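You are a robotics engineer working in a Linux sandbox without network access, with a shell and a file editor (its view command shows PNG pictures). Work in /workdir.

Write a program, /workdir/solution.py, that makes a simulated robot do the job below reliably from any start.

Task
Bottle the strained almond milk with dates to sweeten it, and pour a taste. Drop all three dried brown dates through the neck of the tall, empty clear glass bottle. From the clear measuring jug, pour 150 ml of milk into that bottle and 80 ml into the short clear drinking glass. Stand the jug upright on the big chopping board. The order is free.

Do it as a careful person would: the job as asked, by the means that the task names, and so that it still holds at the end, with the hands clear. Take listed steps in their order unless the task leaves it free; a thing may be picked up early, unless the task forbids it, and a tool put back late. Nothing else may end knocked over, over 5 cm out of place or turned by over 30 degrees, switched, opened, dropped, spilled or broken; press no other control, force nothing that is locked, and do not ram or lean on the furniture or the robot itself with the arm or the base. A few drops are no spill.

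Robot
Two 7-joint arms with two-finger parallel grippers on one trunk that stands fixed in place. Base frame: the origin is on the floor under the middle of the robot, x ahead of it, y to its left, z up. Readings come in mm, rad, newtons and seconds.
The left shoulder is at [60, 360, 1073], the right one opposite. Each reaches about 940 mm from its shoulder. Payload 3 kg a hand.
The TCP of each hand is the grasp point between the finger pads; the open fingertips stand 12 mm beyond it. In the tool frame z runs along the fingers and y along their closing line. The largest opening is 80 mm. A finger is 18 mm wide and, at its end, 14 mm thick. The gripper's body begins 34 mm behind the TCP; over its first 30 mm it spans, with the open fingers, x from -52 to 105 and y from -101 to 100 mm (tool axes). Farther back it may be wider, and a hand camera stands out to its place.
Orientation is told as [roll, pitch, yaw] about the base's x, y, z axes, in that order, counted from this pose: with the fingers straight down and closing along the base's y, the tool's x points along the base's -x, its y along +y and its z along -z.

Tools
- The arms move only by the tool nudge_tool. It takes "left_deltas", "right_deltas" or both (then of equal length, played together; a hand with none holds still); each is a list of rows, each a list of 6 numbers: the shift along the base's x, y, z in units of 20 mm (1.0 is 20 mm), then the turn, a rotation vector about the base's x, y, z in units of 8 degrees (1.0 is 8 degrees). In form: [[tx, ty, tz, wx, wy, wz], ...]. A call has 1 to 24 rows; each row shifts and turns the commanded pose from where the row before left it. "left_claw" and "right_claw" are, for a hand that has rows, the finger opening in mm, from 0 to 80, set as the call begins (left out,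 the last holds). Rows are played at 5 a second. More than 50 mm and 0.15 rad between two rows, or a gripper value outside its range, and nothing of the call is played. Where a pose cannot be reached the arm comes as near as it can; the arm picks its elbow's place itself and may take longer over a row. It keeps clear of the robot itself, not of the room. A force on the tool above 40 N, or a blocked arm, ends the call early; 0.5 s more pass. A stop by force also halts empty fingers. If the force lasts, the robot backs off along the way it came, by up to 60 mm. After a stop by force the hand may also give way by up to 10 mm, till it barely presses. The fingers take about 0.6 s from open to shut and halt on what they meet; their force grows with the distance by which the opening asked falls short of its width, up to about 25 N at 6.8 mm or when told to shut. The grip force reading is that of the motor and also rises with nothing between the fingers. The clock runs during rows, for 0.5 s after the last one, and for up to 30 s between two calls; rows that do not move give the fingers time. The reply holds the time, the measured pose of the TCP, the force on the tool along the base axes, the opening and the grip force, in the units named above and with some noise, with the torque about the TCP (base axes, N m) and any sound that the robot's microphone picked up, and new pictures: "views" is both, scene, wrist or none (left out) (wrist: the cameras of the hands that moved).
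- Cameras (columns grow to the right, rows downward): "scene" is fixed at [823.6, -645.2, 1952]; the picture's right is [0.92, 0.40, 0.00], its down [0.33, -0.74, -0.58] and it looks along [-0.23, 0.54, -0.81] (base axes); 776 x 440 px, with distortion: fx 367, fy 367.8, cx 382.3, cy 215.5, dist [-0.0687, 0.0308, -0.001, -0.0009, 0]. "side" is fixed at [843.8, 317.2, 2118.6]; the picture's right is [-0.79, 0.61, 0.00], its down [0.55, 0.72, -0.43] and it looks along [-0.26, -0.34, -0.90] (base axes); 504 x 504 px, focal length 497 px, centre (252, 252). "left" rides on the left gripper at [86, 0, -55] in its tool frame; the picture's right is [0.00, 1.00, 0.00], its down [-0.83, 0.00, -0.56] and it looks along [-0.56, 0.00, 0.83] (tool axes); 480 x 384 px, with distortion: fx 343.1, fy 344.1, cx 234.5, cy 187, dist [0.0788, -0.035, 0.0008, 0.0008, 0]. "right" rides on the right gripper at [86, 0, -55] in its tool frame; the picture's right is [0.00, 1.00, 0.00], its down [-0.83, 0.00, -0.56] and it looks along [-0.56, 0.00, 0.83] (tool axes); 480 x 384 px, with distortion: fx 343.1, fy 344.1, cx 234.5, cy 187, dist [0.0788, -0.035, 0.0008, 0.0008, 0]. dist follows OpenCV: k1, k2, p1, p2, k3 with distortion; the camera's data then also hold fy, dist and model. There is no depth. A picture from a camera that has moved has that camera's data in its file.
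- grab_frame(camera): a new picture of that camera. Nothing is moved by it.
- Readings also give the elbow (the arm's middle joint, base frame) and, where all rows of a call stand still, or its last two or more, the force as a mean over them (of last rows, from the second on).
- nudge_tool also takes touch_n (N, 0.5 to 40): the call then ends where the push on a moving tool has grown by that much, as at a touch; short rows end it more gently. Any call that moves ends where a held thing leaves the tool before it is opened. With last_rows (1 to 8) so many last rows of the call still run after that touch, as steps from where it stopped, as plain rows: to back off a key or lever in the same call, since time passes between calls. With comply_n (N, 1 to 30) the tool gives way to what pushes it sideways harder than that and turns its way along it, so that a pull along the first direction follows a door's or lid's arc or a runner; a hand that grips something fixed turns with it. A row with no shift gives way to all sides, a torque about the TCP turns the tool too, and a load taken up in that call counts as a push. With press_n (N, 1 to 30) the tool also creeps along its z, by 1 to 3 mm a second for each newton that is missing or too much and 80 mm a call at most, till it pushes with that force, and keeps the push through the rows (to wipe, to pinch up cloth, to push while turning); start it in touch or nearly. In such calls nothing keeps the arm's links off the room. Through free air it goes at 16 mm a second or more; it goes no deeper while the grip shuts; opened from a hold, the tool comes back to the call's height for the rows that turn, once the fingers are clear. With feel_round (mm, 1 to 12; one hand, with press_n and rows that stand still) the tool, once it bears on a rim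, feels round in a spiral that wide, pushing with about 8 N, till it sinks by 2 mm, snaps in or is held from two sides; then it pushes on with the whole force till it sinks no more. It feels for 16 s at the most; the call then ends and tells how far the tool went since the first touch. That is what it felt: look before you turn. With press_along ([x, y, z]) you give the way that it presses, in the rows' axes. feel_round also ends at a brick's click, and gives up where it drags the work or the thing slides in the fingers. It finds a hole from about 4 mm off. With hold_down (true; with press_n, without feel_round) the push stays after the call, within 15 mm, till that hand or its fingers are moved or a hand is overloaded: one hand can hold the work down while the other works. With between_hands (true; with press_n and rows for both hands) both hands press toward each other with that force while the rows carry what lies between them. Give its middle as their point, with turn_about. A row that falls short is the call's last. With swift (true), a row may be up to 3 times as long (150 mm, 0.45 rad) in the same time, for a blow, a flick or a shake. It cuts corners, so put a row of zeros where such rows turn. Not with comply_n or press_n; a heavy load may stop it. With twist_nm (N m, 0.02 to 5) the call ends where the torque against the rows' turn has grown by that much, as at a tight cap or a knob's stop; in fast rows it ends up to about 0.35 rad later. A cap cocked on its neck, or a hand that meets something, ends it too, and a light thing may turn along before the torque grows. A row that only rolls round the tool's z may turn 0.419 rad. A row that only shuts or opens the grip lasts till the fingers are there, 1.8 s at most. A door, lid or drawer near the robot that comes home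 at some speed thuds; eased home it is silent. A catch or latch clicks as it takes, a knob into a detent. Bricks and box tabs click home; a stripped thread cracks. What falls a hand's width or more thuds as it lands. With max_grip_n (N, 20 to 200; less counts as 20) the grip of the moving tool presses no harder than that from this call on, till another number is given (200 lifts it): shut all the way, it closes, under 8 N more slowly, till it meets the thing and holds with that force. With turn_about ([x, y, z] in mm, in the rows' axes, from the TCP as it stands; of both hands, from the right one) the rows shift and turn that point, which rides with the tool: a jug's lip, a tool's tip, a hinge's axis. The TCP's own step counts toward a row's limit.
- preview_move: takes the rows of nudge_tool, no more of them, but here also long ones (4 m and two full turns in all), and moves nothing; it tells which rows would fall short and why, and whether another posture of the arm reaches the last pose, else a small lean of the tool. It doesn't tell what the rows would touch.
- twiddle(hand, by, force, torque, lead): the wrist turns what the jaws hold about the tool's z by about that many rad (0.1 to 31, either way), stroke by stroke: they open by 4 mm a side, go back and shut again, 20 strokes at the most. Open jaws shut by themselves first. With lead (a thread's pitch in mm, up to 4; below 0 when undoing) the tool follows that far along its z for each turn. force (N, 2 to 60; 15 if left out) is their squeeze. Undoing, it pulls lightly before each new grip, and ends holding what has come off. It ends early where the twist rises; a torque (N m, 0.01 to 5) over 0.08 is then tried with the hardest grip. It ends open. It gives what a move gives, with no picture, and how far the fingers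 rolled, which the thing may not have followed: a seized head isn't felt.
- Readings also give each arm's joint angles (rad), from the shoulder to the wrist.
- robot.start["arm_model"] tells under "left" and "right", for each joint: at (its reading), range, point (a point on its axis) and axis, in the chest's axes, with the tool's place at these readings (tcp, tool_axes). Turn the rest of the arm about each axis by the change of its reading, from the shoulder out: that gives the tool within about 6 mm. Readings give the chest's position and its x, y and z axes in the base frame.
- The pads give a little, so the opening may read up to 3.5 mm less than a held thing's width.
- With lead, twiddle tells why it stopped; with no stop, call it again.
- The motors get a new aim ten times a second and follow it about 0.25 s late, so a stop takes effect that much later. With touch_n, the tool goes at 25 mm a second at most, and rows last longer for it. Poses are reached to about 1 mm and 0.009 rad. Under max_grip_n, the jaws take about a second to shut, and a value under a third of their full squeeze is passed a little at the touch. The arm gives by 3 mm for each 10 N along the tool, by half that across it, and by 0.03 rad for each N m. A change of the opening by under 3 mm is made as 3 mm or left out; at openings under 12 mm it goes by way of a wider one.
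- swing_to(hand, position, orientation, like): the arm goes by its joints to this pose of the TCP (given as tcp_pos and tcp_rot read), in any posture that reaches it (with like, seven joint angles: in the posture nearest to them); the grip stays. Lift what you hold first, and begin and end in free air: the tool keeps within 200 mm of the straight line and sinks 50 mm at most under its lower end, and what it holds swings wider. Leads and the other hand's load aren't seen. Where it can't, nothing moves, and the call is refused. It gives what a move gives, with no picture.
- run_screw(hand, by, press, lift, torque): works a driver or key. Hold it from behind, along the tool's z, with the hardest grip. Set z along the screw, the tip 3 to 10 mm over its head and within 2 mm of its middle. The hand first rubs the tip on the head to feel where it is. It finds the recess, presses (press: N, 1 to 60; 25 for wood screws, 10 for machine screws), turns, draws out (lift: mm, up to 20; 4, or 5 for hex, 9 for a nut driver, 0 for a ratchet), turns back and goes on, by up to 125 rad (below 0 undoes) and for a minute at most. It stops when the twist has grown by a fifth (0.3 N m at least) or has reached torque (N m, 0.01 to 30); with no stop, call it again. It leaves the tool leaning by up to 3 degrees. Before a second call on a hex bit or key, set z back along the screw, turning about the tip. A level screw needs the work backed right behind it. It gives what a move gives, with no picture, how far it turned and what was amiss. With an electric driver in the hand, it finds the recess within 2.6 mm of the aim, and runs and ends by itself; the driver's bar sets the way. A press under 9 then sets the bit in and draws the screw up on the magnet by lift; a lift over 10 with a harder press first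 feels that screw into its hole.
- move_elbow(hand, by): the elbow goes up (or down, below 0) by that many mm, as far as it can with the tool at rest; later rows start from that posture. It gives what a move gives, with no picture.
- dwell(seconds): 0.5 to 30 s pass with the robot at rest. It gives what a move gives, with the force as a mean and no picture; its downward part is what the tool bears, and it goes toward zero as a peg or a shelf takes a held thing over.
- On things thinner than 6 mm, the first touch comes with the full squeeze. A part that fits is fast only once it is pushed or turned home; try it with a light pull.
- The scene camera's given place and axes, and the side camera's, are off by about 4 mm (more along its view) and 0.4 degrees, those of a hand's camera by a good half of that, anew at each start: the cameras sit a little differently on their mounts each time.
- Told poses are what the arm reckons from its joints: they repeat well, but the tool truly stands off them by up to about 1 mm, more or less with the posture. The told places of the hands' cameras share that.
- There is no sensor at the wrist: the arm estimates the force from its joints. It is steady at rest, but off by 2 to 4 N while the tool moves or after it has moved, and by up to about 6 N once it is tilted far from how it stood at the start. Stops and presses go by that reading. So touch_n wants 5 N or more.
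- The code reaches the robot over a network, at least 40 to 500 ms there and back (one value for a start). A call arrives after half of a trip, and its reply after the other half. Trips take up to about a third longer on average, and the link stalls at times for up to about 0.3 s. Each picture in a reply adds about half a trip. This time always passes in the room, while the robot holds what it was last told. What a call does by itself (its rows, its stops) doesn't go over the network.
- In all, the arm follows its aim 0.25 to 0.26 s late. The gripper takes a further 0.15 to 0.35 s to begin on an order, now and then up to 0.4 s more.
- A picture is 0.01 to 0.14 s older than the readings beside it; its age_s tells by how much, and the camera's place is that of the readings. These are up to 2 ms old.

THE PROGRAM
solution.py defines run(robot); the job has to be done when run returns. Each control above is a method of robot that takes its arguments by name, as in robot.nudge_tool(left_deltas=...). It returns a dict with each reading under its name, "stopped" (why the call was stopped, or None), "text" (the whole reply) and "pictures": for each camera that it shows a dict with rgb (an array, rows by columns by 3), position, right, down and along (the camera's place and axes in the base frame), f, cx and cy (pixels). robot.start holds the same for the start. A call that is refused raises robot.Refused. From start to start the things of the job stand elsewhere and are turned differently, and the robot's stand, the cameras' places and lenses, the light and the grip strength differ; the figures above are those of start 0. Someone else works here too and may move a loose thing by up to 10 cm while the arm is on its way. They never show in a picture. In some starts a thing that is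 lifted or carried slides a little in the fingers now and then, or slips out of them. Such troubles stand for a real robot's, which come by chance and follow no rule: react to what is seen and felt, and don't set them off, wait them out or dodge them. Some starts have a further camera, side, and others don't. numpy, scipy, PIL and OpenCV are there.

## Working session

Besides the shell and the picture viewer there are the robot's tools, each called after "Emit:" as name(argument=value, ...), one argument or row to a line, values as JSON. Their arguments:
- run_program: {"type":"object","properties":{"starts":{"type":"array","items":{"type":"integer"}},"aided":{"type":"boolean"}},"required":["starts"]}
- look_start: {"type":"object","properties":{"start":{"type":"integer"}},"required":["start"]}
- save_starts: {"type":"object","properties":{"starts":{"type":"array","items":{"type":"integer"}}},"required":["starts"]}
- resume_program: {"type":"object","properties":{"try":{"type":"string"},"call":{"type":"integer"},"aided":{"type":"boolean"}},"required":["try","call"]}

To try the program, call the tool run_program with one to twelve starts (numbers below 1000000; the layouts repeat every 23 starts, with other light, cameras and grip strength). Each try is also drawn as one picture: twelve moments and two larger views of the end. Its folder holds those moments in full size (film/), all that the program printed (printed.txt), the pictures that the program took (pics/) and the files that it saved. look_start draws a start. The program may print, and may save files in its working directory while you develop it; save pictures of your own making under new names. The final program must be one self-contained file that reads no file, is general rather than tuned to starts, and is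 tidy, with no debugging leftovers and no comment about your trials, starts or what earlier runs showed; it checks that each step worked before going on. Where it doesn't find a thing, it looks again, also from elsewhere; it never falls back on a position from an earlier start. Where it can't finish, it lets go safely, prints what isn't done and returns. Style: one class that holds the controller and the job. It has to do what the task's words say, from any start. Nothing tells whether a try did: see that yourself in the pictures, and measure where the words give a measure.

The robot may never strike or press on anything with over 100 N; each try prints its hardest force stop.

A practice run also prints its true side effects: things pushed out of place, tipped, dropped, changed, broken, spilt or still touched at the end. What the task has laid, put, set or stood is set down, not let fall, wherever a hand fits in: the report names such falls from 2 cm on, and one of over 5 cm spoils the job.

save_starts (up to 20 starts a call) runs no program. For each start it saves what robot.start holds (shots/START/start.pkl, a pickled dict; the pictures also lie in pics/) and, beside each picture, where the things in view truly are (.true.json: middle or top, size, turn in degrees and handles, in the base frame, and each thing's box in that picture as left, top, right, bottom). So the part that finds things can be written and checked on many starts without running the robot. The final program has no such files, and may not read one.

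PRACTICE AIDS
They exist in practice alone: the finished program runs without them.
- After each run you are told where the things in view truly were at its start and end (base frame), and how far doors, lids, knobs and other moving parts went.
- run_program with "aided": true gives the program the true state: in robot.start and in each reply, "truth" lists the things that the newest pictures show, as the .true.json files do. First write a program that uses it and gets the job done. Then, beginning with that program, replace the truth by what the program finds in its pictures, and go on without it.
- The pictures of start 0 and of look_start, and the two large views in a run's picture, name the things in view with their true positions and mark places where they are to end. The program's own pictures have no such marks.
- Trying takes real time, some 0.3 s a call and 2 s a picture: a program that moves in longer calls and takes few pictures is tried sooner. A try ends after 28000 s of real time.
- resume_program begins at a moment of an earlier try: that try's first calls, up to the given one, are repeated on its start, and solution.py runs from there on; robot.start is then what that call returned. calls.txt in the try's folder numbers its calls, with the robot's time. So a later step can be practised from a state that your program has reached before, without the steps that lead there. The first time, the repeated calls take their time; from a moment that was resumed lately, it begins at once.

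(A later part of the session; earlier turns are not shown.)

```bash
cd /workdir; cut -c1-250 runs/024_start97/log.txt
```

```text
[8] survey [ 553. -100.] 94 {'bottle': array([ 678.  , -239.44,  920.  ]), 'jug': array([688.69, 257.88, 900.  ]), 'glass': array([379.62, 273.88, 900.  ]), 'funnel': array([408., 417., 900.])} 158.25 [[550.7, -18.9, 928.0, 87.6, 0.4], [460.5, -26.6,
   [11] confirm jug True [686.44 259.06 900.  ] shift [-2.25  1.19] 158.8 
   fingers left 0 21.8 30.0
[14 t=24.3] grasp_jug ['left'] -> True 12.7s
[16 t=28.4] lift_jug [] -> True 21.1s
[16 t=28.4] take_jug [] -> True 43.0s
   [18] confirm bottle True [ 682.38 -239.12  920.  ] shift [4.38 0.31]  
[18 t=30.6] bring_jug ['bottle'] -> None 8.8s
   [18] confirm bottle False [ 682.38 -239.12  920.  ] shift [0. 0.]  
[18 t=30.6] pour ['bottle'] -> None 8.8s
   [20] confirm glass True [383.06 277.62 900.  ] shift [3.44 3.75]  
   [23 t=40.7] STOP nudge_tool stopped in row 15 (left hand): the held thing left the tool; the commanded pose is now the measured one
   not arrived left [-148.62   52.76   24.22] [ 0.15 -0.1   0.84] [-0.51  0.15  0.57  1.58 -0.09  1.42 -2.52]
[23 t=40.7] bring_jug ['glass'] -> 30 76.0s
[23 t=40.7] pour ['glass'] -> None 76.0s
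   [31] confirm jug True [724.06 375.   900.  ] shift [2.31 1.19] -157.0 
   fingers left 0 4.1 30.1
[34 t=62.4] grasp_jug ['left'] -> True 20.2s
   [40] confirm jug True [723.37 376.44 900.  ] shift [-0.69  1.44] -96.5 
[40 t=75.9] turn_jug ['left'] -> None 73.3s
   [42] confirm jug True [724.   375.06 900.  ] shift [ 0.62 -1.38] -94.0 
   fingers left 0 4.8 30.0
[45 t=85.7] grasp_jug ['left'] -> True 18.4s
   [51] confirm jug True [722.94 374.12 900.  ] shift [-1.06 -0.94] -88.8 
[51 t=96.7] turn_jug ['left'] -> None 52.4s
   [53] confirm jug True [724. 375. 900.] shift [1.06 0.88] -89.2 
   fingers left 0 4.8 29.6
[56 t=106.6] grasp_jug ['left'] -> True 13.4s
   [62] confirm jug True [724.62 374.63 900.  ] shift [ 0.62 -0.38] -89.0 
[62 t=117.6] turn_jug ['left'] -> None 42.5s
   [65] confirm jug True [722.88 372.38 900.  ] shift [-1.75 -2.25] -88.2 
   fingers left 0 3.1 29.6
[68 t=130.8] grasp_jug ['left'] -> True 13.7s
   [74] confirm jug True [722.13 372.13 900.  ] shift [-0.75 -0.25] -83.2 
[74 t=141.6] turn_jug ['left'] -> None 48.5s
   [76] confirm jug True [723.06 372.88 900.  ] shift [0.94 0.75] -85.0 
   fingers left 0 4.1 29.8
[79 t=151.8] grasp_jug ['left'] -> True 15.9s
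   [85] confirm jug True [721.56 369.   900.  ] shift [-1.5  -3.88] -87.0 
[85 t=162.7] turn_jug ['left'] -> None 44.6s
   [87] confirm jug False [721.12 370.25 900.  ] shift [-0.44  1.25] -69.2 
[87 t=165.5] grasp_jug ['left'] -> False 3.1s
[87 t=165.5] turn_jug ['left'] -> None 8.2s
   [89] confirm jug False [720.75 368.81 900.  ] shift [-0.38 -1.44] -81.5 
[89 t=167.9] grasp_jug ['left'] -> False 2.6s
[89 t=167.9] turn_jug ['left'] -> None 8.0s
   [91] confirm jug True [721.25 368.25 900.  ] shift [ 0.5  -0.56] -83.8 
   fingers left 0 4.8 29.9
[94 t=177.1] grasp_jug ['left'] -> True 19.0s
   [100] confirm jug False [719.81 368.06 900.  ] shift [-1.44 -0.19] -72.0 
[100 t=188.2] turn_jug ['left'] -> None 52.0s
   [102] confirm jug False [719.38 364.94 900.  ] shift [-0.44 -3.12] -90.0 
[102 t=190.9] grasp_jug ['left'] -> False 2.4s
[102 t=190.9] turn_jug ['left'] -> None 9.2s
   [104] confirm jug True [719.88 364.81 900.  ] shift [ 0.5  -0.12] -90.0 
   fingers left 0 3.4 30.1
[107 t=200.7] grasp_jug ['left'] -> True 16.9s
   [113] confirm jug True [718.56 364.   900.  ] shift [-1.31 -0.81] -91.2 
[113 t=211.5] turn_jug ['left'] -> None 49.2s
[113 t=211.5] take_jug [] -> False 388.0s
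END {} set() 0 False 114 214.8
```

View /workdir/runs/024_start97/film.png

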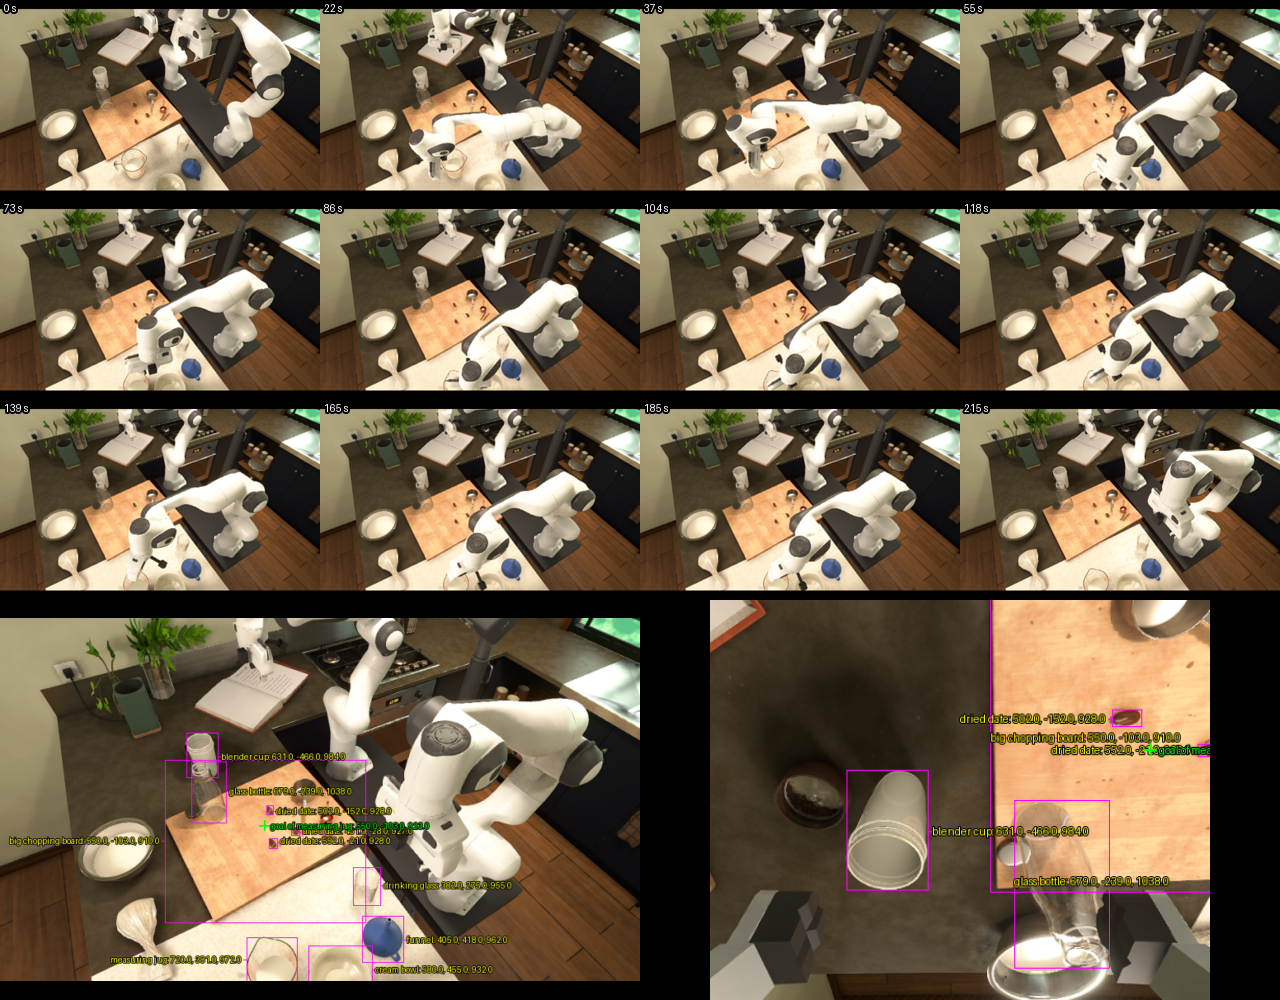

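```bash
cd /workdir; for s in 92 93 94 95 96 98 99 100 101 102 103; do echo "== $s $(grep -E 'risen' runs/024_start$s/log.txt | awk '{print $3}' | xargs)"; grep -E "sound|STOP|not arr|REFUSED|no route|preview says|False|LOST|held refit|top-up|None$| grip " runs/024_start$s/log.txt | grep -v "90\. *0\.\]" | cut -c1-170 | uniq -c; done; grep -E "glass|jug" runs/024_start95/log.txt | grep -v " tilt " | cut -c1-200
```

```text
== 92 2.75 1.5 2.25
      1    [102 t=122.9] STOP nudge_tool stopped in row 8 (left hand): the force on the tool changed by as much as was asked; the commanded pose now lies on the row's line, as fa
      1    not arrived left [ 0.42  0.5  -3.1 ] [-0.01  0.   -0.  ] [ 0.36  0.33  0.63  1.77 -0.51  1.11  1.64]
== 93 2.0 1.5 2.0
      1    held refit (array([-1.  , -1.75,  2.  ]), np.float64(1.0781638204574586))
      1    [108 t=133.7] STOP nudge_tool stopped in row 8 (left hand): the force on the tool changed by as much as was asked; the commanded pose now lies on the row's line, as fa
      1    not arrived left [-0.16  2.14 -3.02] [-0.    0.01  0.01] [ 0.27  0.19  0.66  1.97 -0.47  0.89  1.19]
      1    REFUSED swing_to it found no way there; nothing moved
== 94 2.5 2.5 3.0
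      1    not arrived left [-5.85  7.26 43.07] [-0.  0.  0.] [ 0.64  0.56  0.52  1.26 -0.54  1.44  1.76]
      1    grip right [ 0. 90.  6.] [ 760. -160.  928.   87.] reach 728
== 95 3.0 2.75 3.0
      1    [15 t=27.7] STOP nudge_tool stopped in row 6 (left hand): the held thing left the tool; the commanded pose is now the measured one
      1    not arrived left [-2.46  0.68  9.5 ] [0. 0. 0.] [ 0.23  0.18  0.04  1.8  -0.13  0.93  0.48]
      1    [19] confirm jug False [715.56 201.94 900.  ] shift [-64.62 -12.44] 25.8 
      1 [19 t=35.9] lift_jug [] -> False 99.3s
      1    REFUSED swing_to it found no way there; nothing moved
== 96 2.75 2.0 2.0
      1    held refit (array([1.25, 0.  , 7.  ]), np.float64(1.1852412225723266))
      1    held refit (array([-2.5 , -1.25, -2.  ]), np.float64(0.8128244773864746))
      1    REFUSED swing_to it found no way there; nothing moved
== 98 2.0 2.0 2.5
      1    held refit (array([-0.5 ,  2.5 ,  2.25]), np.float64(1.4549366703033446))
      1    held refit (array([-0.25, -1.5 , -2.38]), np.float64(1.4764988677978517))
      1    grip right [ 0. 90. -6.] [ 842. -198.  928.   94.] reach 799
      1    grip right [180. 120.  -6.] [811. -72. 928.  87.] reach 804
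== 99 2.25 1.25 1.75
      1    held refit (array([-1. ,  0.5,  2. ]), np.float64(0.973747158241272))
      1    grip right [ 0. 75.  0.] [768. -98. 928. 105.] reach 755
== 100 2.25 1.5 2.0
      1    held refit (array([-1.25,  1.75,  4.75]), np.float64(0.8088855900764466))
      1    [103 t=120.1] STOP nudge_tool stopped in row 8 (left hand): the force on the tool changed by as much as was asked; the commanded pose now lies on the row's line, as fa
      1    not arrived left [ 0.93 -1.15 -4.84] [0.   0.01 0.  ] [ 0.23  0.18  0.78  2.04 -0.49  0.74  0.93]
      1    grip right [ 0. 90.  6.] [ 699. -136.  928.   92.] reach 677
      1    grip right [180. 105.   0.] [ 645. -266.  928.   90.] reach 593
== 101 2.25 1.75 2.0
      1    [108 t=126.9] STOP nudge_tool stopped in row 8 (left hand): the force on the tool changed by as much as was asked; the commanded pose now lies on the row's line, as fa
      1    not arrived left [-0.07 -1.04 -1.7 ] [-0.    0.01  0.  ] [-0.13 -0.03  0.92  2.22 -0.18  0.72  0.68]
      1    grip right [ 0. 75.  0.] [759. -21. 928.  91.] reach 777
== 102 2.5 1.5 2.75
      1    held refit (array([-1.  ,  0.  ,  2.62]), np.float64(0.9158225202560425))
      1    grip right [180. 105.   0.] [ 665. -243.  928.   90.] reach 616
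== 103 1.75 1.25 2.0
      1    [108 t=135.0] STOP nudge_tool stopped in row 8 (left hand): the force on the tool changed by as much as was asked; the commanded pose now lies on the row's line, as fa
      1    not arrived left [ 0.75  0.98 -2.4 ] [-0.  0. -0.] [ 0.21  0.27  0.74  1.88 -0.51  1.    1.4 ]
[8] survey [ 707.5 -113. ] 90 {'bottle': array([588.88,  27.5 , 920.  ]), 'jug': array([779.94, 214.62, 900.  ]), 'glass': array([586.38, 216.19, 900.  ]), 'funnel': array([541.5, 354. , 900. ])} 8.5 
   [10] confirm jug True [780.19 214.38 900.  ] shift [ 0.25 -0.25] 9.0 
[13 t=23.6] grasp_jug ['left'] -> True 14.7s
   [19] confirm jug False [715.56 201.94 900.  ] shift [-64.62 -12.44] 25.8 
[19 t=35.9] lift_jug [] -> False 99.3s
   [21] confirm jug True [714.56 199.94 900.  ] shift [-1. -2.] 26.8 
[24 t=46.2] grasp_jug ['left'] -> True 22.7s
[26 t=50.7] lift_jug [] -> True 12.5s
[26 t=50.7] take_jug [] -> True 159.9s
[35 t=73.8] bring_jug ['bottle'] -> -150 67.5s
   [72] confirm glass True [584.98 217.44 900.  ] shift [-1.4   1.25]  
[77 t=130.4] bring_jug ['glass'] -> -30 37.9s
   [77] confirm glass True [584.05 218.08 900.  ] shift [-0.93  0.64]  
   [79] confirm glass True [584.36 217.86 900.  ] shift [ 0.31 -0.21]  
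[111 t=176.9] pour ['glass'] -> None 358.8s
   [122] confirm jug True [540.19 -86.06 920.  ] shift [-1.81  1.94] -13.0 
[122 t=203.4] stand_jug [] -> True 44.8s
END {'bottle': np.float64(151.53676194106285), 'glass': np.float64(78.51291943598437)} {'glass', 'bottle'} 3 True 176 318.1
```

```bash
cd /workdir; for s in 92 93 94 95 96 98 99 100 101 102 103; do for n in bottle glass; do echo -n "$s $n: "; grep -E " $n tilt" runs/024_start$s/log.txt | sed -E 's/.*read (None|[0-9.]+ = ([0-9]+)).*model ([0-9]+).*rests ([0-9]).*/\2(\4)/' | xargs | sed 's/(0)//g'; done; done; ls runs | grep start32
```

```text
92 bottle: 0 0 0 0 22 36 53 70 102 118 130 144 142 150 154(1) 154(2) 154(3)
92 glass: 0 18 35 49 59 68 70 76 78(1) 78(2) 78(3)
93 bottle: 0 0 22 35 46 65 91 106 125 136 152 150 154(1) 156(2) 155(3)
93 glass: 0 19 37 46 56 65 69 75 78(1) 76(2) 76(3) 78 82(1) 79(2) 79(3)
94 bottle: 0 0 0 25 24 36 49 73 103 111 133 133 140 152 164(1) 158(2) 158(3)
94 glass: 0 20 36 50 59 67 76 76(1) 76(2) 77(3) 80 83(1) 79(2) 79(3)
95 bottle: 0 0 32 26 40 70 87 115 130 133 127 147 152(1) 150(2) 152(3)
95 glass: 0 23 39 49 57 65 72  76(1) 76(2) 76(3) 79 81(1) 78(2) 79(3)
96 bottle: 0 0 0 0 28 31 42 74 90 112 137 145 154(1) 151(2) 151(3)
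96 glass: 21 34 52 57 66 73 76 79(1) 79(2) 78(3)
98 bottle: 0 0 0 0 33 31 35 69 98 114 130 134 144 159 155(1) 154(2) 153(3)
98 glass: 18 36 53 59 64 72 78 79(1) 79(2) 79(3)
99 bottle: 0 0 0 24 34 52 80 101 118 139 142 143 155 156(1) 156(2) 155(3)
99 glass: 0 20 38 51 64 71 75 77(1) 77(2) 77(3)
100 bottle: 0 0 0 42 48 44 60 81 102 119 132 133 139 145 151(1) 153(2) 154(3)
100 glass: 0 24 33 48 55 63 72 78 80(1) 79(2) 80(3)
101 bottle: 0 0 0 28 37 45 67 92 110 125 138 137 148 156(1) 154(2) 154(3)
101 glass: 0 21 40 48 60 63 70 76 75(1) 74(2) 76(3) 78 81(1) 80(2) 80(3)
102 bottle: 0 0 0 0 29 41 57 84 102 118 131 142 149 150(1) 152(2) 151(3)
102 glass: 14 18 27 45 57 68 73  90(1) 82(2) 82(3)
103 bottle: 0 0 0 0 31 41 50 78 95 111 132 128 141 161 157(1) 155(2) 155(3)
103 glass: 0 23 37 51 59 68 73 75(1) 75(2) 76(3) 77 81(1) 81(2) 79(3)
015_start32
016_start32
```

```bash
cd /workdir; grep -B6 -A8 "not arrived" runs/024_start94/log.txt | cut -c1-260; grep -n -i "slip\|left the tool\|not arr" runs/01[56]_start32/log.txt | cut -c1-220; sed -n '14,26p' runs/024_start97/calls.txt
```

```text
   [94 t=106.3] glass tilt 76.5 read 31.6 = 80 ml model 78 left 47 excess 3 rests 0 held [ 1.5 -0.2  0.4] 0.45 floor 11.9 real 1117
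   [96 t=108.1] glass tilt 69.2 read 32.8 = 83 ml model 79 left 45 excess -81 rests 1 held [ 1.5 -0.2  0.4] 0.45 floor 11.9 real 1137
   [98 t=109.3] glass tilt 69.2 read 31.3 = 79 ml model 81 left 45 excess -81 rests 2 held [ 1.5 -0.2  0.4] 0.45 floor 11.9 real 1147
   [100 t=110.6] glass tilt 69.2 read 31.4 = 79 ml model 79 left 45 excess -81 rests 3 held [ 1.5 -0.2  0.4] 0.45 floor 11.9 real 1152
[102 t=114.4] pour ['glass'] -> None 371.8s
   [113 t=140.1] ['left hand out of reach, approached as far as the arm can: row 6 (row 6: the arm would meet the other arm; short by 4.0 mm and 0.0 rad)']
   not arrived left [-5.85  7.26 43.07] [-0.  0.  0.] [ 0.64  0.56  0.52  1.26 -0.54  1.44  1.76]
   [115] confirm jug True [ 549.25 -170.13  920.  ] shift [-0.75 -0.12] 32.0 
[115 t=142.3] stand_jug [] -> True 50.1s
   grip right [ 0. 90.  0.] [ 788. -288.  928.   90.] reach 732
   fingers right 15 16.7 6.2
[125 t=162.6] pick_date [] -> right 26.5s
   [127] confirm bottle True [590.54 -54.13 920.  ] shift [1.25 1.88]  
   [131] confirm bottle True [590.22 -53.51 920.  ] shift [-0.31  0.62]  
   TEXT ["right joints allow a turn about the tool's z of: [1.222, -4.363]", 'heard: thud']
runs/015_start32/log.txt:30:   [86 t=118.6] STOP nudge_tool stopped in row 8 (left hand): the held thing left the tool; the commanded pose is now the measured one
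runs/015_start32/log.txt:31:   not arrived left [-275.48  101.28   21.94] [ 0.27  0.5  -0.58] [ 0.12  0.21 -0.01  1.51  0.01  1.3  -0.09]
runs/015_start32/log.txt:39:   not arrived left [ -1.42  -0.13 -11.6 ] [ 0.01 -0.   -0.  ] [ 0.19  0.43 -0.07  1.6   0.07  1.22 -0.56]
runs/015_start32/log.txt:46:   not arrived left [  0.28  -1.98 -11.  ] [0. 0. 0.] [ 0.12  0.32 -0.01  1.82  0.27  0.9  -0.86]
runs/015_start32/log.txt:53:   not arrived left [ -0.06  -1.5  -10.7 ] [ 0.01 -0.    0.  ] [ 0.11  0.33 -0.    1.79  0.23  0.94 -0.81]
runs/015_start32/log.txt:60:   not arrived left [ -1.09  -0.17 -11.  ] [ 0.01 -0.   -0.  ] [ 0.15  0.41 -0.02  1.63  0.06  1.19 -0.54]
runs/015_start32/log.txt:67:   not arrived left [  0.05  -0.85 -10.1 ] [ 0.01 -0.    0.  ] [ 0.12  0.28 -0.01  1.88  0.19  0.88 -0.51]
runs/015_start32/log.txt:74:   not arrived left [ -1.04  -0.45 -11.4 ] [ 0.01  0.   -0.  ] [ 0.12  0.39  0.01  1.67  0.07  1.13 -0.63]
runs/015_start32/log.txt:81:   not arrived left [ -0.1   -0.99 -12.  ] [ 0. -0. -0.] [ 0.07  0.39  0.06  1.69  0.14  1.05 -0.94]
runs/015_start32/log.txt:88:   not arrived left [ -0.5   -0.76 -10.1 ] [ 0.01 -0.   -0.  ] [ 0.09  0.35  0.03  1.75  0.12  1.03 -0.6 ]
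runs/015_start32/log.txt:95:   not arrived left [ -0.63  -0.2  -10.3 ] [ 0.01  0.   -0.  ] [ 0.09  0.35  0.03  1.75  0.09  1.06 -0.49]
runs/015_start32/log.txt:102:   not arrived left [ -0.26  -0.97 -10.1 ] [ 0.01 -0.    0.  ] [ 0.07  0.31  0.05  1.82  0.16  0.94 -0.63]
runs/016_start32/log.txt:7:   [7 t=122.8] STOP nudge_tool stopped in row 3 (left hand): the held thing left the tool; the commanded pose is now the measured one
14 24.3 s nudge_tool
15 26.2 s nudge_tool
16 28.4 s nudge_tool
17 30.6 s swing_to
18 30.8 s grab_frame
19 33.1 s swing_to
20 33.4 s grab_frame
21 36.7 s swing_to
22 37.0 s preview_move
23 40.7 s nudge_tool
24 43.5 s nudge_tool
25 46.2 s swing_to
26 48.8 s swing_to
```

```bash
cd /workdir; ls dev dev/src; wc -l dev/src/*.py
```

```text
dev:
build.py
cam.py
crop.py
data.py
env.py
fake.py
fakeall.sh
gauge.py
hooks
lib.py
m_left0.png
m_left1.png
m_scene0.png
m_scene1.png
m_scene2.png
m_scene3.png
mont.py
mont2.py
plan1.py
pours.py
seq.py
seq2.py
seq3.py
simpour.py
sol_022.py
spout.py
src
src_ctx4
src_ctx5
t1.py
t10.py
t11.py
t12.py
t13.py
t14.py
t15.py
t16.py
t17.py
t18.py
t19.py
t2.py
t20.py
t21.py
t21b.py
t22.py
t23.py
t24.py
t25.py
t26.py
t27.py
t28.py
t29.py
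t3.py
t30.py
t31.py
t32.py
t33.py
t34.py
t35.py
t36.py
t37.py
t38.py
t39.py
t4.py
t40.py
t41.py
t5.py
t6.py
t7.py
t8.py
t9.py
tab.py
tab2.py
v.png
v2.png
view.py

dev/src:
a1_head.py
b_geom.py
c_vision.py
d_find.py
e_motion.py
f_look.py
g_dates.py
h_jug.py
   71 dev/src/a1_head.py
  143 dev/src/b_geom.py
   75 dev/src/c_vision.py
  275 dev/src/d_find.py
  191 dev/src/e_motion.py
  179 dev/src/f_look.py
  133 dev/src/g_dates.py
  429 dev/src/h_jug.py
 1496 total
```

```bash
cd /workdir/dev; cat src/h_jug.py
```

```text
    # ------------------------------------------------------------------------------ taking the jug

    def mouth(self, name):
        return self.things[name] + (0, 0, HULL[name][-1][1])

    def standing_jug(self):
        return pose(self.things["jug"], self.jug_heading)

    def approach(self, hand, grasp):
        """Ways from over the jug down to the grasps: a high pose, a close one and the grasp."""
        close = grasp @ pose((0, 0, -45))
        top = shifted(close, along(bearing(self.arms[hand].shoulder - close[..., :3, 3]), 15, 60))
        return np.stack([top, close, grasp], -3)

    def take_jug(self, hands):
        """Gets the jug by its handle into one of the hands, turning it first where the handle is out of reach."""
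        grips = tool(HANDLE, 0, [75, 80, 70])
        for _ in range(10):
            self.locate("jug")
            for hand in hands:
                self.rise(hand)
                paths = self.approach(hand, self.standing_jug() @ grips)
                lifted = shifted(paths[:, 2:], along(bearing(self.arms[hand].shoulder - self.things["jug"]), 20, 110))
                ranking = self.plan(hand, np.concatenate([paths, lifted], 1), [0, 0.5, 0.3], tries=16,
                                    floor=LOW, ignore=["jug"], other=False)
                if ranking:
                    break
            else:
                self.turn_jug(self.nearest_hands(self.things["jug"])[0])
                continue
            self.make_way(OTHER[hand], ranking[0][2])
            index = self.enter(hand, paths, ranking)
            if index is not None and self.grasp_jug(hand, grips[index], 56, (18, 26)) and self.lift_jug():
                return True
        return False

    def grasp_jug(self, hand, grip, opening, widths):
        """From the high pose, looks at the jug once more, goes down and shuts the fingers on it."""
        if self.width(hand) < 75:
            self.fingers(hand, 80)
        if not self.confirm("jug", self.photo(hand)):
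            return False
        path = self.approach(hand, self.standing_jug() @ grip)
        if self.follow(hand, path[1], **{hand + "_claw": opening}) and self.follow(hand, path[2], touch_n=12):
            if widths[0] < self.fingers(hand, 0, max_grip_n=200) < widths[1]:
                self.holder, self.grip = hand, grip
                return True
        self.let_go(hand, opening)
        return False

    def let_go(self, hand, opening):
        """Opens the fingers, draws the hand back from the jug and sees where that stands now."""
        self.fingers(hand, opening)
        self.holder = None
        self.follow(hand, self.approach(hand, self.aim[hand])[1::-1], speed=60)
        self.fingers(hand, 80)
        self.confirm("jug", self.photo(hand))

    def release_jug(self, opening):
        """Lets go of the jug where it has come to stand."""
        standing = self.aim[self.holder] @ np.linalg.inv(self.grip)
        self.note("jug", np.r_[standing[:2, 3], self.ground(standing[:3, 3])], bearing(standing[:3, 0]))
        self.let_go(self.holder, opening)

    def lift_jug(self):
        """Raises the jug clear of the low things; where it slips out, the hand lets go."""
        hand = self.holder
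        inward = bearing(self.arms[hand].shoulder - self.things["jug"])
        lifted = shifted(self.aim[hand], [(0, 0, 30), along(inward, 15, LOW + 25 - self.things["jug"][2])])
        if self.follow(hand, lifted[0], speed=25) and self.follow(hand, lifted[1], speed=50) and self.holds_jug():
            return True
        if self.holds_jug():
            self.follow(hand, self.standing_jug() @ self.grip, touch_n=8)
        self.let_go(hand, 56)
        return False

    def holds_jug(self):
        return self.holder is not None and self.width(self.holder) > 16

    def turn_jug(self, hand):
        """Pinches the jug's wall and turns the jug just off the table, so that its handle comes nearer."""
        jug, shoulder = self.things["jug"], self.arms[hand].shoulder
        inward = bearing(shoulder - jug)
        draw = self.random
        count = 1200
        side = draw.choice([-1, 1], count)
        grips = (pose(yaw=draw.choice([-1, 1], count) * draw.uniform(30, 140, count))
                 @ tool(PINCH, 90 * side, draw.uniform(58, 122, count), WALL_SLOPE * side))
        shift = along(inward + draw.uniform(-40, 40, count), draw.choice([0, 0, 40, 80], count), 0)
        turn = wrap(inward + 180 + draw.uniform(-100, 100, count) - self.jug_heading)
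        share = np.linspace(0, 1, 7)
        moves = pose(jug + (0, 0, 6) + share[:, None] * shift[:, None], self.jug_heading + share * turn[:, None])
        wrist = (moves[:, -1] @ tool(HANDLE, 0, 75) @ pose((0, 0, -210)))[:, :3, 3]
        costs = (np.maximum(np.linalg.norm(wrist - shoulder, axis=1) - 715, 0) / 12 + np.abs(turn) / 150
                 + np.linalg.norm(shift, axis=1) / 50 + 6 * (1 + grips[:, 2, 2]))
        skin = place(moves, JUG_SKIN)
        for name, thing in self.things.items():
            if name != "jug":
                gap = np.linalg.norm(skin[..., :2] - thing[:2], axis=-1).min(2) - HULL[name][0][0]
                costs += 100 * (gap[:, 1:].min(1) < np.minimum(gap[:, 0], 15))
        paths = np.concatenate([self.approach(hand, self.standing_jug() @ grips), moves @ grips[:, None]], 1)
        self.retire(OTHER[hand])
        ranking = self.plan(hand, paths, costs, tries=2, floor=LOW, ignore=["jug"])
        index = self.enter(hand, paths, [entry for entry in ranking if entry[0] < 100])
        if index is None or not self.grasp_jug(hand, grips[index], 36, (0.5, 12)):
            return
        way = self.standing_jug() @ np.linalg.inv(pose(jug, bearing(moves[index, 0, :3, 0]))) @ moves[index] @ self.grip
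        if self.follow(hand, way, speed=40, spin=20):
            self.follow(hand, shifted(way[-1], (0, 0, -6)), touch_n=10)
        self.release_jug(36)

    # ------------------------------------------------------------------------------ carrying it

    def jug_key(self):
        """The held jug as: its spout's x, y and z, its heading and its tilt."""
        jug = self.aim[self.holder] @ np.linalg.inv(self.grip)
        tilt = np.degrees(np.arctan2(-jug[2, 0], jug[2, 2]))
        return np.r_[place(jug, SPOUT[None])[0], bearing(jug[:3, 1]) - 90, tilt]

    def plan_carry(self, ends, costs, floor=LOW):
        """Ranks ways of the held jug to the first of each row of keys and on through the others.

        Returns (cost, keys from here on, joints along them), the best first.
        """
        here, shoulder = self.jug_key(), self.arms[self.holder].shoulder
        index, winding, side, lean = grid(range(len(ends)), [-360, 0, 360], [0, -140, 140], [0.5, 1.2])
        index = index.astype(int)
        turn = wrap(ends[index, 0, 3] - here[3]) + winding
        index, turn, side, lean = (values[np.abs(turn) < 290] for values in (index, turn, side, lean))
        ends = ends[index]
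        ends[..., 3] = (here[3] + turn)[:, None]
        up = here.copy()
        if here[4] < 20:
            inward = shoulder - here[:3]
            up[:3] += along(bearing(inward), 20 * (np.linalg.norm(inward) > 600), max(CARRY - here[2], 0))
        via = (up + ends[:, 0]) / 2
        via[:, :3] += along(bearing(ends[:, 0] - up) + 90, side)
        via[:, 2], via[:, 4] = np.maximum(via[:, 2], CARRY), np.minimum(via[:, 4] * lean, FIRST_TILT)
        keys = np.concatenate([np.stack(np.broadcast_arrays(here, up, via), 1), ends], 1)
        steps = np.concatenate([keys[:, 1:2], between(keys[:, 1:4], 7)[:, 1:], between(keys[:, 3:], 2)[:, 1:]], 1)
        ranking = self.plan(self.holder, jug_poses(steps) @ self.grip, costs[index] + np.abs(side) / 300,
                            floor=floor, other=False)
        return [(cost, keys[i], joints) for cost, i, joints in ranking]

    def reachable(self, keys):
        """Asks the robot whether it can lead the held jug through the keys."""
        poses = jug_poses(between(keys, 24 // (len(keys) - 1))) @ self.grip
        shift, turn = difference(poses[:-1], poses[1:])
        rows = np.c_[shift / 20, np.degrees(turn) / 8].tolist()
        return "fall short" not in self.robot.preview_move(**{self.holder + "_deltas": rows})["text"]

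    def carry(self, keys, speed=100.0, spin=25.0, **options):
        """Leads the held jug from where it is through the keys."""
        keys = np.vstack([self.jug_key(), keys])
        keys[0, 3] = keys[1, 3] + wrap(keys[0, 3] - keys[1, 3])
        way = [key for a, b in zip(keys, keys[1:])
               for key in between(np.array([a, b]), int(np.abs(b - a)[3:].max() / 10) + 1)[1:]]
        return self.follow(self.holder, jug_poses(np.array(way)) @ self.grip, speed, spin, **options)

    def stand_jug(self, taker, aside):
        """Sets the jug on a free part of the board; with a taker, so that this hand can take its handle."""
        hand = self.holder
        spots, headings, costs = self.standing_places(hand, taker, self.bare_board(aside))
        if not len(spots):
            return False
        ends = np.zeros((len(spots), 3, 5))
        ends[..., :3] = (spots + along(headings, SPOUT[0], SPOUT[2]))[:, None]
        ends[:, 0, 2], ends[:, 1, 2] = CARRY, LOW + 20 + SPOUT[2]
        ends[..., 3] = headings[:, None]
        for _, keys, joints in self.plan_carry(ends, costs, BOARD - 20)[:8]:
            self.make_way(OTHER[hand], joints)
            if not self.reachable(keys):
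                continue
            if not self.carry(np.vstack([keys[1:-1], keys[-1] + (0, 0, 15, 0, 0)])):
                return False
            self.carry(keys[-1] - (0, 0, 2, 0, 0), speed=12, touch_n=7)
            self.release_jug(56)
            return True
        return False

    def bare_board(self, aside):
        """The cells of the map at which the free hand sees the board with nothing on it."""
        cells = map_points(BOARD)
        view = self.look_at(OTHER[self.holder], self.board[:3, 3], (68, 58, 48), (480, 540), aside=aside)
        if view is None:
            return np.zeros(MAP_SHAPE, bool)
        bare = ndimage.median_filter(wooden(view, 0.28) > 0, 7) & (self.ground(cells) == BOARD)
        for name in AMOUNTS:
            bare &= np.linalg.norm(cells[..., :2] - self.things[name][:2], axis=-1) > HULL[name][0][0]
        return bare

    def standing_places(self, hand, taker, bare):
        """Places and headings of the jug on the bare board, and their costs."""
        clear = ndimage.distance_transform_edt(bare) * MAP_STEP
        cells = np.argwhere(clear > 72)
        cells = cells[self.random.integers(len(cells), size=1500)] if len(cells) else cells
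        spots = np.c_[MAP_ORIGIN + MAP_STEP * cells, np.full(len(cells), BOARD)]
        headings = self.random.uniform(-180, 180, len(spots))
        costs = np.maximum(110 - clear[tuple(cells.T)], 0) / 20
        costs += np.linalg.norm(spots - self.board[:3, 3], axis=1) / 100
        for user in {hand, taker or hand}:
            wrist = (pose(spots, headings) @ tool(HANDLE, 0, 75) @ pose((0, 0, -210)))[:, :3, 3]
            costs += np.maximum(np.linalg.norm(wrist - self.arms[user].shoulder, axis=1) - 700, 0) / 15

        def lacking(point, offset, needed):
            """How much too near a point is to the place that lies so far ahead of the jug's middle."""
            return np.maximum(needed - np.linalg.norm((spots + along(headings, offset) - point)[:, :2], axis=1), 0)

        costs += sum(lacking(self.things["bottle"], offset, 150) for offset in (0, -100, -170)) / 20
        for date in self.dates:
            # Each date needs room for the hand, and less of it for the forearm.
            shoulder = min((arm.shoulder for arm in self.arms.values()), key=lambda at: np.linalg.norm(at - date[:3]))
            forearm = date[:3] + along(bearing(shoulder - date[:3]), 200)
            costs += (lacking(date[:3], 0, 190) + lacking(date[:3], -85, 140)) / 8 + lacking(forearm, 0, 130) / 40
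        best = np.argsort(costs + self.random.uniform(0, 1.5, len(costs)))[:90]
        return spots[best], headings[best], costs[best]

    # ------------------------------------------------------------------------------ pouring

    def pour_key(self, name, heading, tilt):
        """The jug with its spout over a vessel, and its belly clear of the low things."""
        belly = SPOUT[2] * np.cos(np.radians(tilt)) - 22 * np.sin(np.radians(tilt))
        x, y, z = self.mouth(name) + along(heading, -SHORT[name], OVER)
        return np.array([x, y, max(z, LOW + 10 + belly), heading, tilt])

    def waiting_key(self, name, heading):
        """The jug beside a vessel, ready to come over it."""
        x, y, z = self.mouth(name) + along(heading, -45, 28)
        return np.array([x, y, max(z, CARRY - 50), heading, FIRST_TILT - 2])

    def in_sight(self, name, watching, busy):
        """Whether the pouring arm leaves the view of a vessel's foot and mouth free, and the jug that of its foot."""
        eye = (watching @ CAMERA)[:3, 3]
        points = between(np.array([self.things[name] + (0, 0, 25), eye, self.mouth(name)]), 12)
        belly = np.c_[place(np.linalg.inv(self.grip), np.array([[0, 0, 40.0]])), 70]
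        centres, radii = arm_balls(self.arms[self.holder], busy, np.vstack([HAND_BALLS, belly]))
        gaps = np.linalg.norm(centres[..., None, :] - points, axis=-1) - radii[:, None]
        return min(gaps[:, :-1].min(), gaps[:, -1, :12].min()) > 15

    def bring_jug(self, name):
        """Brings the jug up to a vessel, with the other hand watching from the side.

        Returns the jug's heading and the watcher's first picture, which is None where this hand can't pour there.
        """
        watcher = OTHER[self.holder]
        self.confirm(name, self.look_at(watcher, self.mouth(name) - (0, 0, 70), (58, 45, 32), (320, 400, 480), name))
        headings = np.arange(0, 360, 15.0)
        ends = [[self.waiting_key(name, heading), self.pour_key(name, heading, self.dry_tilt()),
                 self.pour_key(name, heading, 82)] for heading in headings]
        height, dips, distances = WATCH[name]
        across = np.r_[25:180:15, -25:-180:-15]
        costs = ((np.abs(across) - 95) / 45) ** 2
        if name in self.poured:
            costs += self.random.uniform(0, 3, len(costs))
        options = {}
        for cost, keys, joints in self.plan_carry(np.array(ends), np.zeros(len(headings))):
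            heading = keys[-1, 3]
            if heading not in options and len(options) < 8:
                paths, ranking = self.viewpoints(watcher, self.things[name] + (0, 0, height), dips, distances, name,
                                                 heading + across, costs, other=False)
                ranking = [entry for entry in ranking[:100] if self.gap_along(watcher, entry[2][0], joints[-5:]) > 30
                           and self.in_sight(name, paths[entry[1], 0], joints[-5:])]
                options[heading] = (cost + (ranking[0][0] if ranking else np.inf), keys, joints, paths, ranking)
        for cost, keys, joints, paths, ranking in sorted(options.values(), key=lambda option: option[0]):
            self.make_way(watcher, joints)
            if ranking and self.reachable(keys):
                return keys[-1, 3], self.look_from(watcher, paths, ranking) if self.carry(keys[1:4]) else None
        return None, None

    def refit_jug(self, watching, least):
        """Sees whether the jug has slid in the fingers, and if both cameras agree, takes that into the grip."""
        jug = self.aim[self.holder] @ np.linalg.inv(self.grip)
        for second_look in (False, True):
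            views = [watching] + [self.photo(hand) for hand in HANDS if second_look]
            change, fit = find_held_jug(views, jug)
            if fit < 0.15 * len(views) or np.linalg.norm(change / (2, 2, 1)) < least:
                return
        self.grip = np.linalg.inv(slid(change[None])[0]) @ self.grip

    def dry_tilt(self):
        """A tilt at which nothing runs out yet."""
        return tilt_for(self.most_milk + 70)

    def pour(self, name):
        """Brings the spout over a vessel and pours what it lacks, if the vessel stands where it was believed to."""
        self.locate(name)
        heading, view = self.bring_jug(name)
        if not self.holds_jug() or not self.confirm(name, view):
            return
        self.refit_jug(view, 2)
        waiting = self.waiting_key(name, heading)
        if self.carry(self.pour_key(name, heading, self.dry_tilt()), speed=60, spin=8):
            view = self.photo(OTHER[self.holder])
            if self.confirm(name, view):
                self.meter(name, heading, view)
                self.carry(self.pour_key(name, heading, max(self.jug_key()[4] - 10, FIRST_TILT)), spin=12)
        if self.holds_jug():
            self.carry(waiting)

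    def read_depth(self, name, view, empty, most):
        """The depth of the milk in a vessel: 0 while none shows, None where the picture doesn't tell."""
        walls, expected = walls_of(view, name, self.things[name]), INSIDE[name][1]
        floor = milk_floor(walls, empty, expected)
        if floor is not None:
            self.seen_floor = floor
        if self.seen_floor is not None:
            return milk_depth(walls, empty, self.seen_floor, most)
        depth = milk_depth(walls, empty, np.full(walls.shape[2], expected), most)
        return depth if depth and depth > 11 else 0

    def tilt_jug(self, name, heading, tilt, spin):
        """Turns the jug about its spout over a vessel, or waits a moment where it has that tilt already."""
        if abs(tilt - self.jug_key()[4]) > 0.1:
            return self.carry(self.pour_key(name, heading, tilt), speed=30, spin=spin)
        self.state = self.robot.dwell(seconds=0.5)
        return self.holds_jug()

    def meter(self, name, heading, view):
        """Tilts the jug by small steps, and back, until the watcher sees the vessel's amount at rest in it.

        How much the jug holds isn't known, so many guesses of it run alongside, and the one that explains
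        the latest depths best sets the next step.
        """
        goal, per_mm, standing = AMOUNTS[name], INSIDE[name][2], pose(self.things[name])[None]
        empty, first_likeness = walls_of(view, name, self.things[name]), likeness(view, name, standing)[0]
        self.seen_floor, left, amount, rests = None, self.most_milk, 0.0, 0
        if name in self.poured:
            empty = np.zeros_like(empty)
            amount = per_mm * (self.read_depth(name, view, empty, 50) or 0)
            if not amount:
                return
        guesses = guesses_of(left, amount)
        for _ in range(45):
            tilt, began, lack = self.jug_key()[4], self.state["time_s"], goal - amount
            if rests >= 3 and lack < 0.9 * per_mm + 1:
                break
            # Near the goal the jug tips back, and three pictures are taken while the milk comes to rest.
            rests = rests + 1 if 0 < rests < 3 or lack < 2 + 0.6 * max(left - capacity(tilt), 0) else 0
            excess = -80 if rests else min(lack + 1, 0.45 * lack + 8, 43)
            if not self.tilt_jug(name, heading, tilt if rests > 1 else tilt_for(left - excess), 8 if rests else 2.5):
                break
            view = self.photo(OTHER[self.holder])
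            if likeness(view, name, standing)[0] < 0.4 * first_likeness:
                break
            if not rests:
                self.refit_jug(view, 3.5)
            drain(guesses, tilt, self.state["time_s"] - began - 0.6)
            drain(guesses, self.jug_key()[4], 0.6)
            depth = self.read_depth(name, view, empty, guesses.poured[guesses.misfit.argmin()] / per_mm + 22)
            if depth is not None and depth * per_mm > amount - 35:
                weigh(guesses, depth, per_mm, 3 if rests else 1)
            best = guesses.misfit.argmin()
            left, amount = guesses.left[best], guesses.poured[best]
            if depth or name in self.poured:
                self.poured[name] = amount
            if depth and rests > 1 and depth * per_mm > 0.93 * goal:
                self.served.add(name)
        self.most_milk = min(self.most_milk, left + 30)

    # ------------------------------------------------------------------------------ the whole job

    def serve_milk(self):
        """Pours both amounts and stands the jug on the board, where the other hand takes over if it has to."""
        hands = self.nearest_hands(self.things["jug"])
        for _ in range(3):
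            if not self.take_jug(hands):
                raise RuntimeError("the jug can't be taken by its handle")
            for name in [*AMOUNTS] * 2:
                if self.holds_jug() and name not in self.served:
                    self.pour(name)
            finished = len(self.poured) == len(AMOUNTS)
            taker = None if finished else OTHER[self.holder]
            self.put_jug_down(taker)
            self.locate("jug")
            self.stood = self.things["jug"][2] == BOARD
            if finished and self.stood:
                return
            hands = [taker] if taker else self.nearest_hands(self.things["jug"])
        raise RuntimeError("the milk can't be served")

    def put_jug_down(self, taker=None):
        """Empties the hand: the jug goes on the board, else back to where it was taken from."""
        for aside in (0, 40, -40):
            if self.holds_jug() and self.stand_jug(taker, aside):
                return
        if self.holds_jug():
            home = np.r_[place(self.standing_jug(), SPOUT[None])[0], self.jug_heading, 0]
            ends = np.array([[np.r_[home[:2], CARRY, home[3:]], home + (0, 0, 15, 0, 0)]])
            for _, keys, joints in self.plan_carry(ends, np.zeros(1), TABLE - 20)[:1]:
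                self.make_way(OTHER[self.holder], joints)
                if self.carry(keys[1:]):
                    self.carry(keys[-1] - (0, 0, 17, 0, 0), speed=12, touch_n=7)
                    return self.release_jug(56)
            if self.holds_jug():
                raise RuntimeError("there is no way to set the jug down")
        self.fingers(self.holder, 80)
        self.holder = None
        self.lost.add("jug")

    def clear_hands(self):
        if self.holder:
            self.put_jug_down()
        for hand in HANDS:
            self.retire(hand)

    def run(self):
        for steps in ((self.survey, self.serve_milk, self.bottle_dates), (self.clear_hands,)):
            try:
                for step in steps:
                    step()
            except (RuntimeError, self.robot.Refused) as trouble:
                print("Trouble:", trouble)
        self.report()

    def report(self):
        missing = [f"{DATES - self.dropped} of the dates not seen to arrive in the bottle"] * (self.dropped < DATES)
        missing += [f"{goal:.0f} ml not seen in the {name}, which holds about {self.poured.get(name, 0):.0f}"
                    for name, goal in AMOUNTS.items() if name not in self.served or self.poured[name] > 1.1 * goal]
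        missing += ["the jug is not standing on the board"] * (not self.stood)
        if missing:
            print("Not done:", "; ".join(missing))
        else:
            print("Done: the dates and about {bottle:.0f} ml are in the bottle, about {glass:.0f} ml in the glass,"
                  " and the jug stands on the board.".format(**self.poured))


def run(robot):
    Job(robot).run()
```

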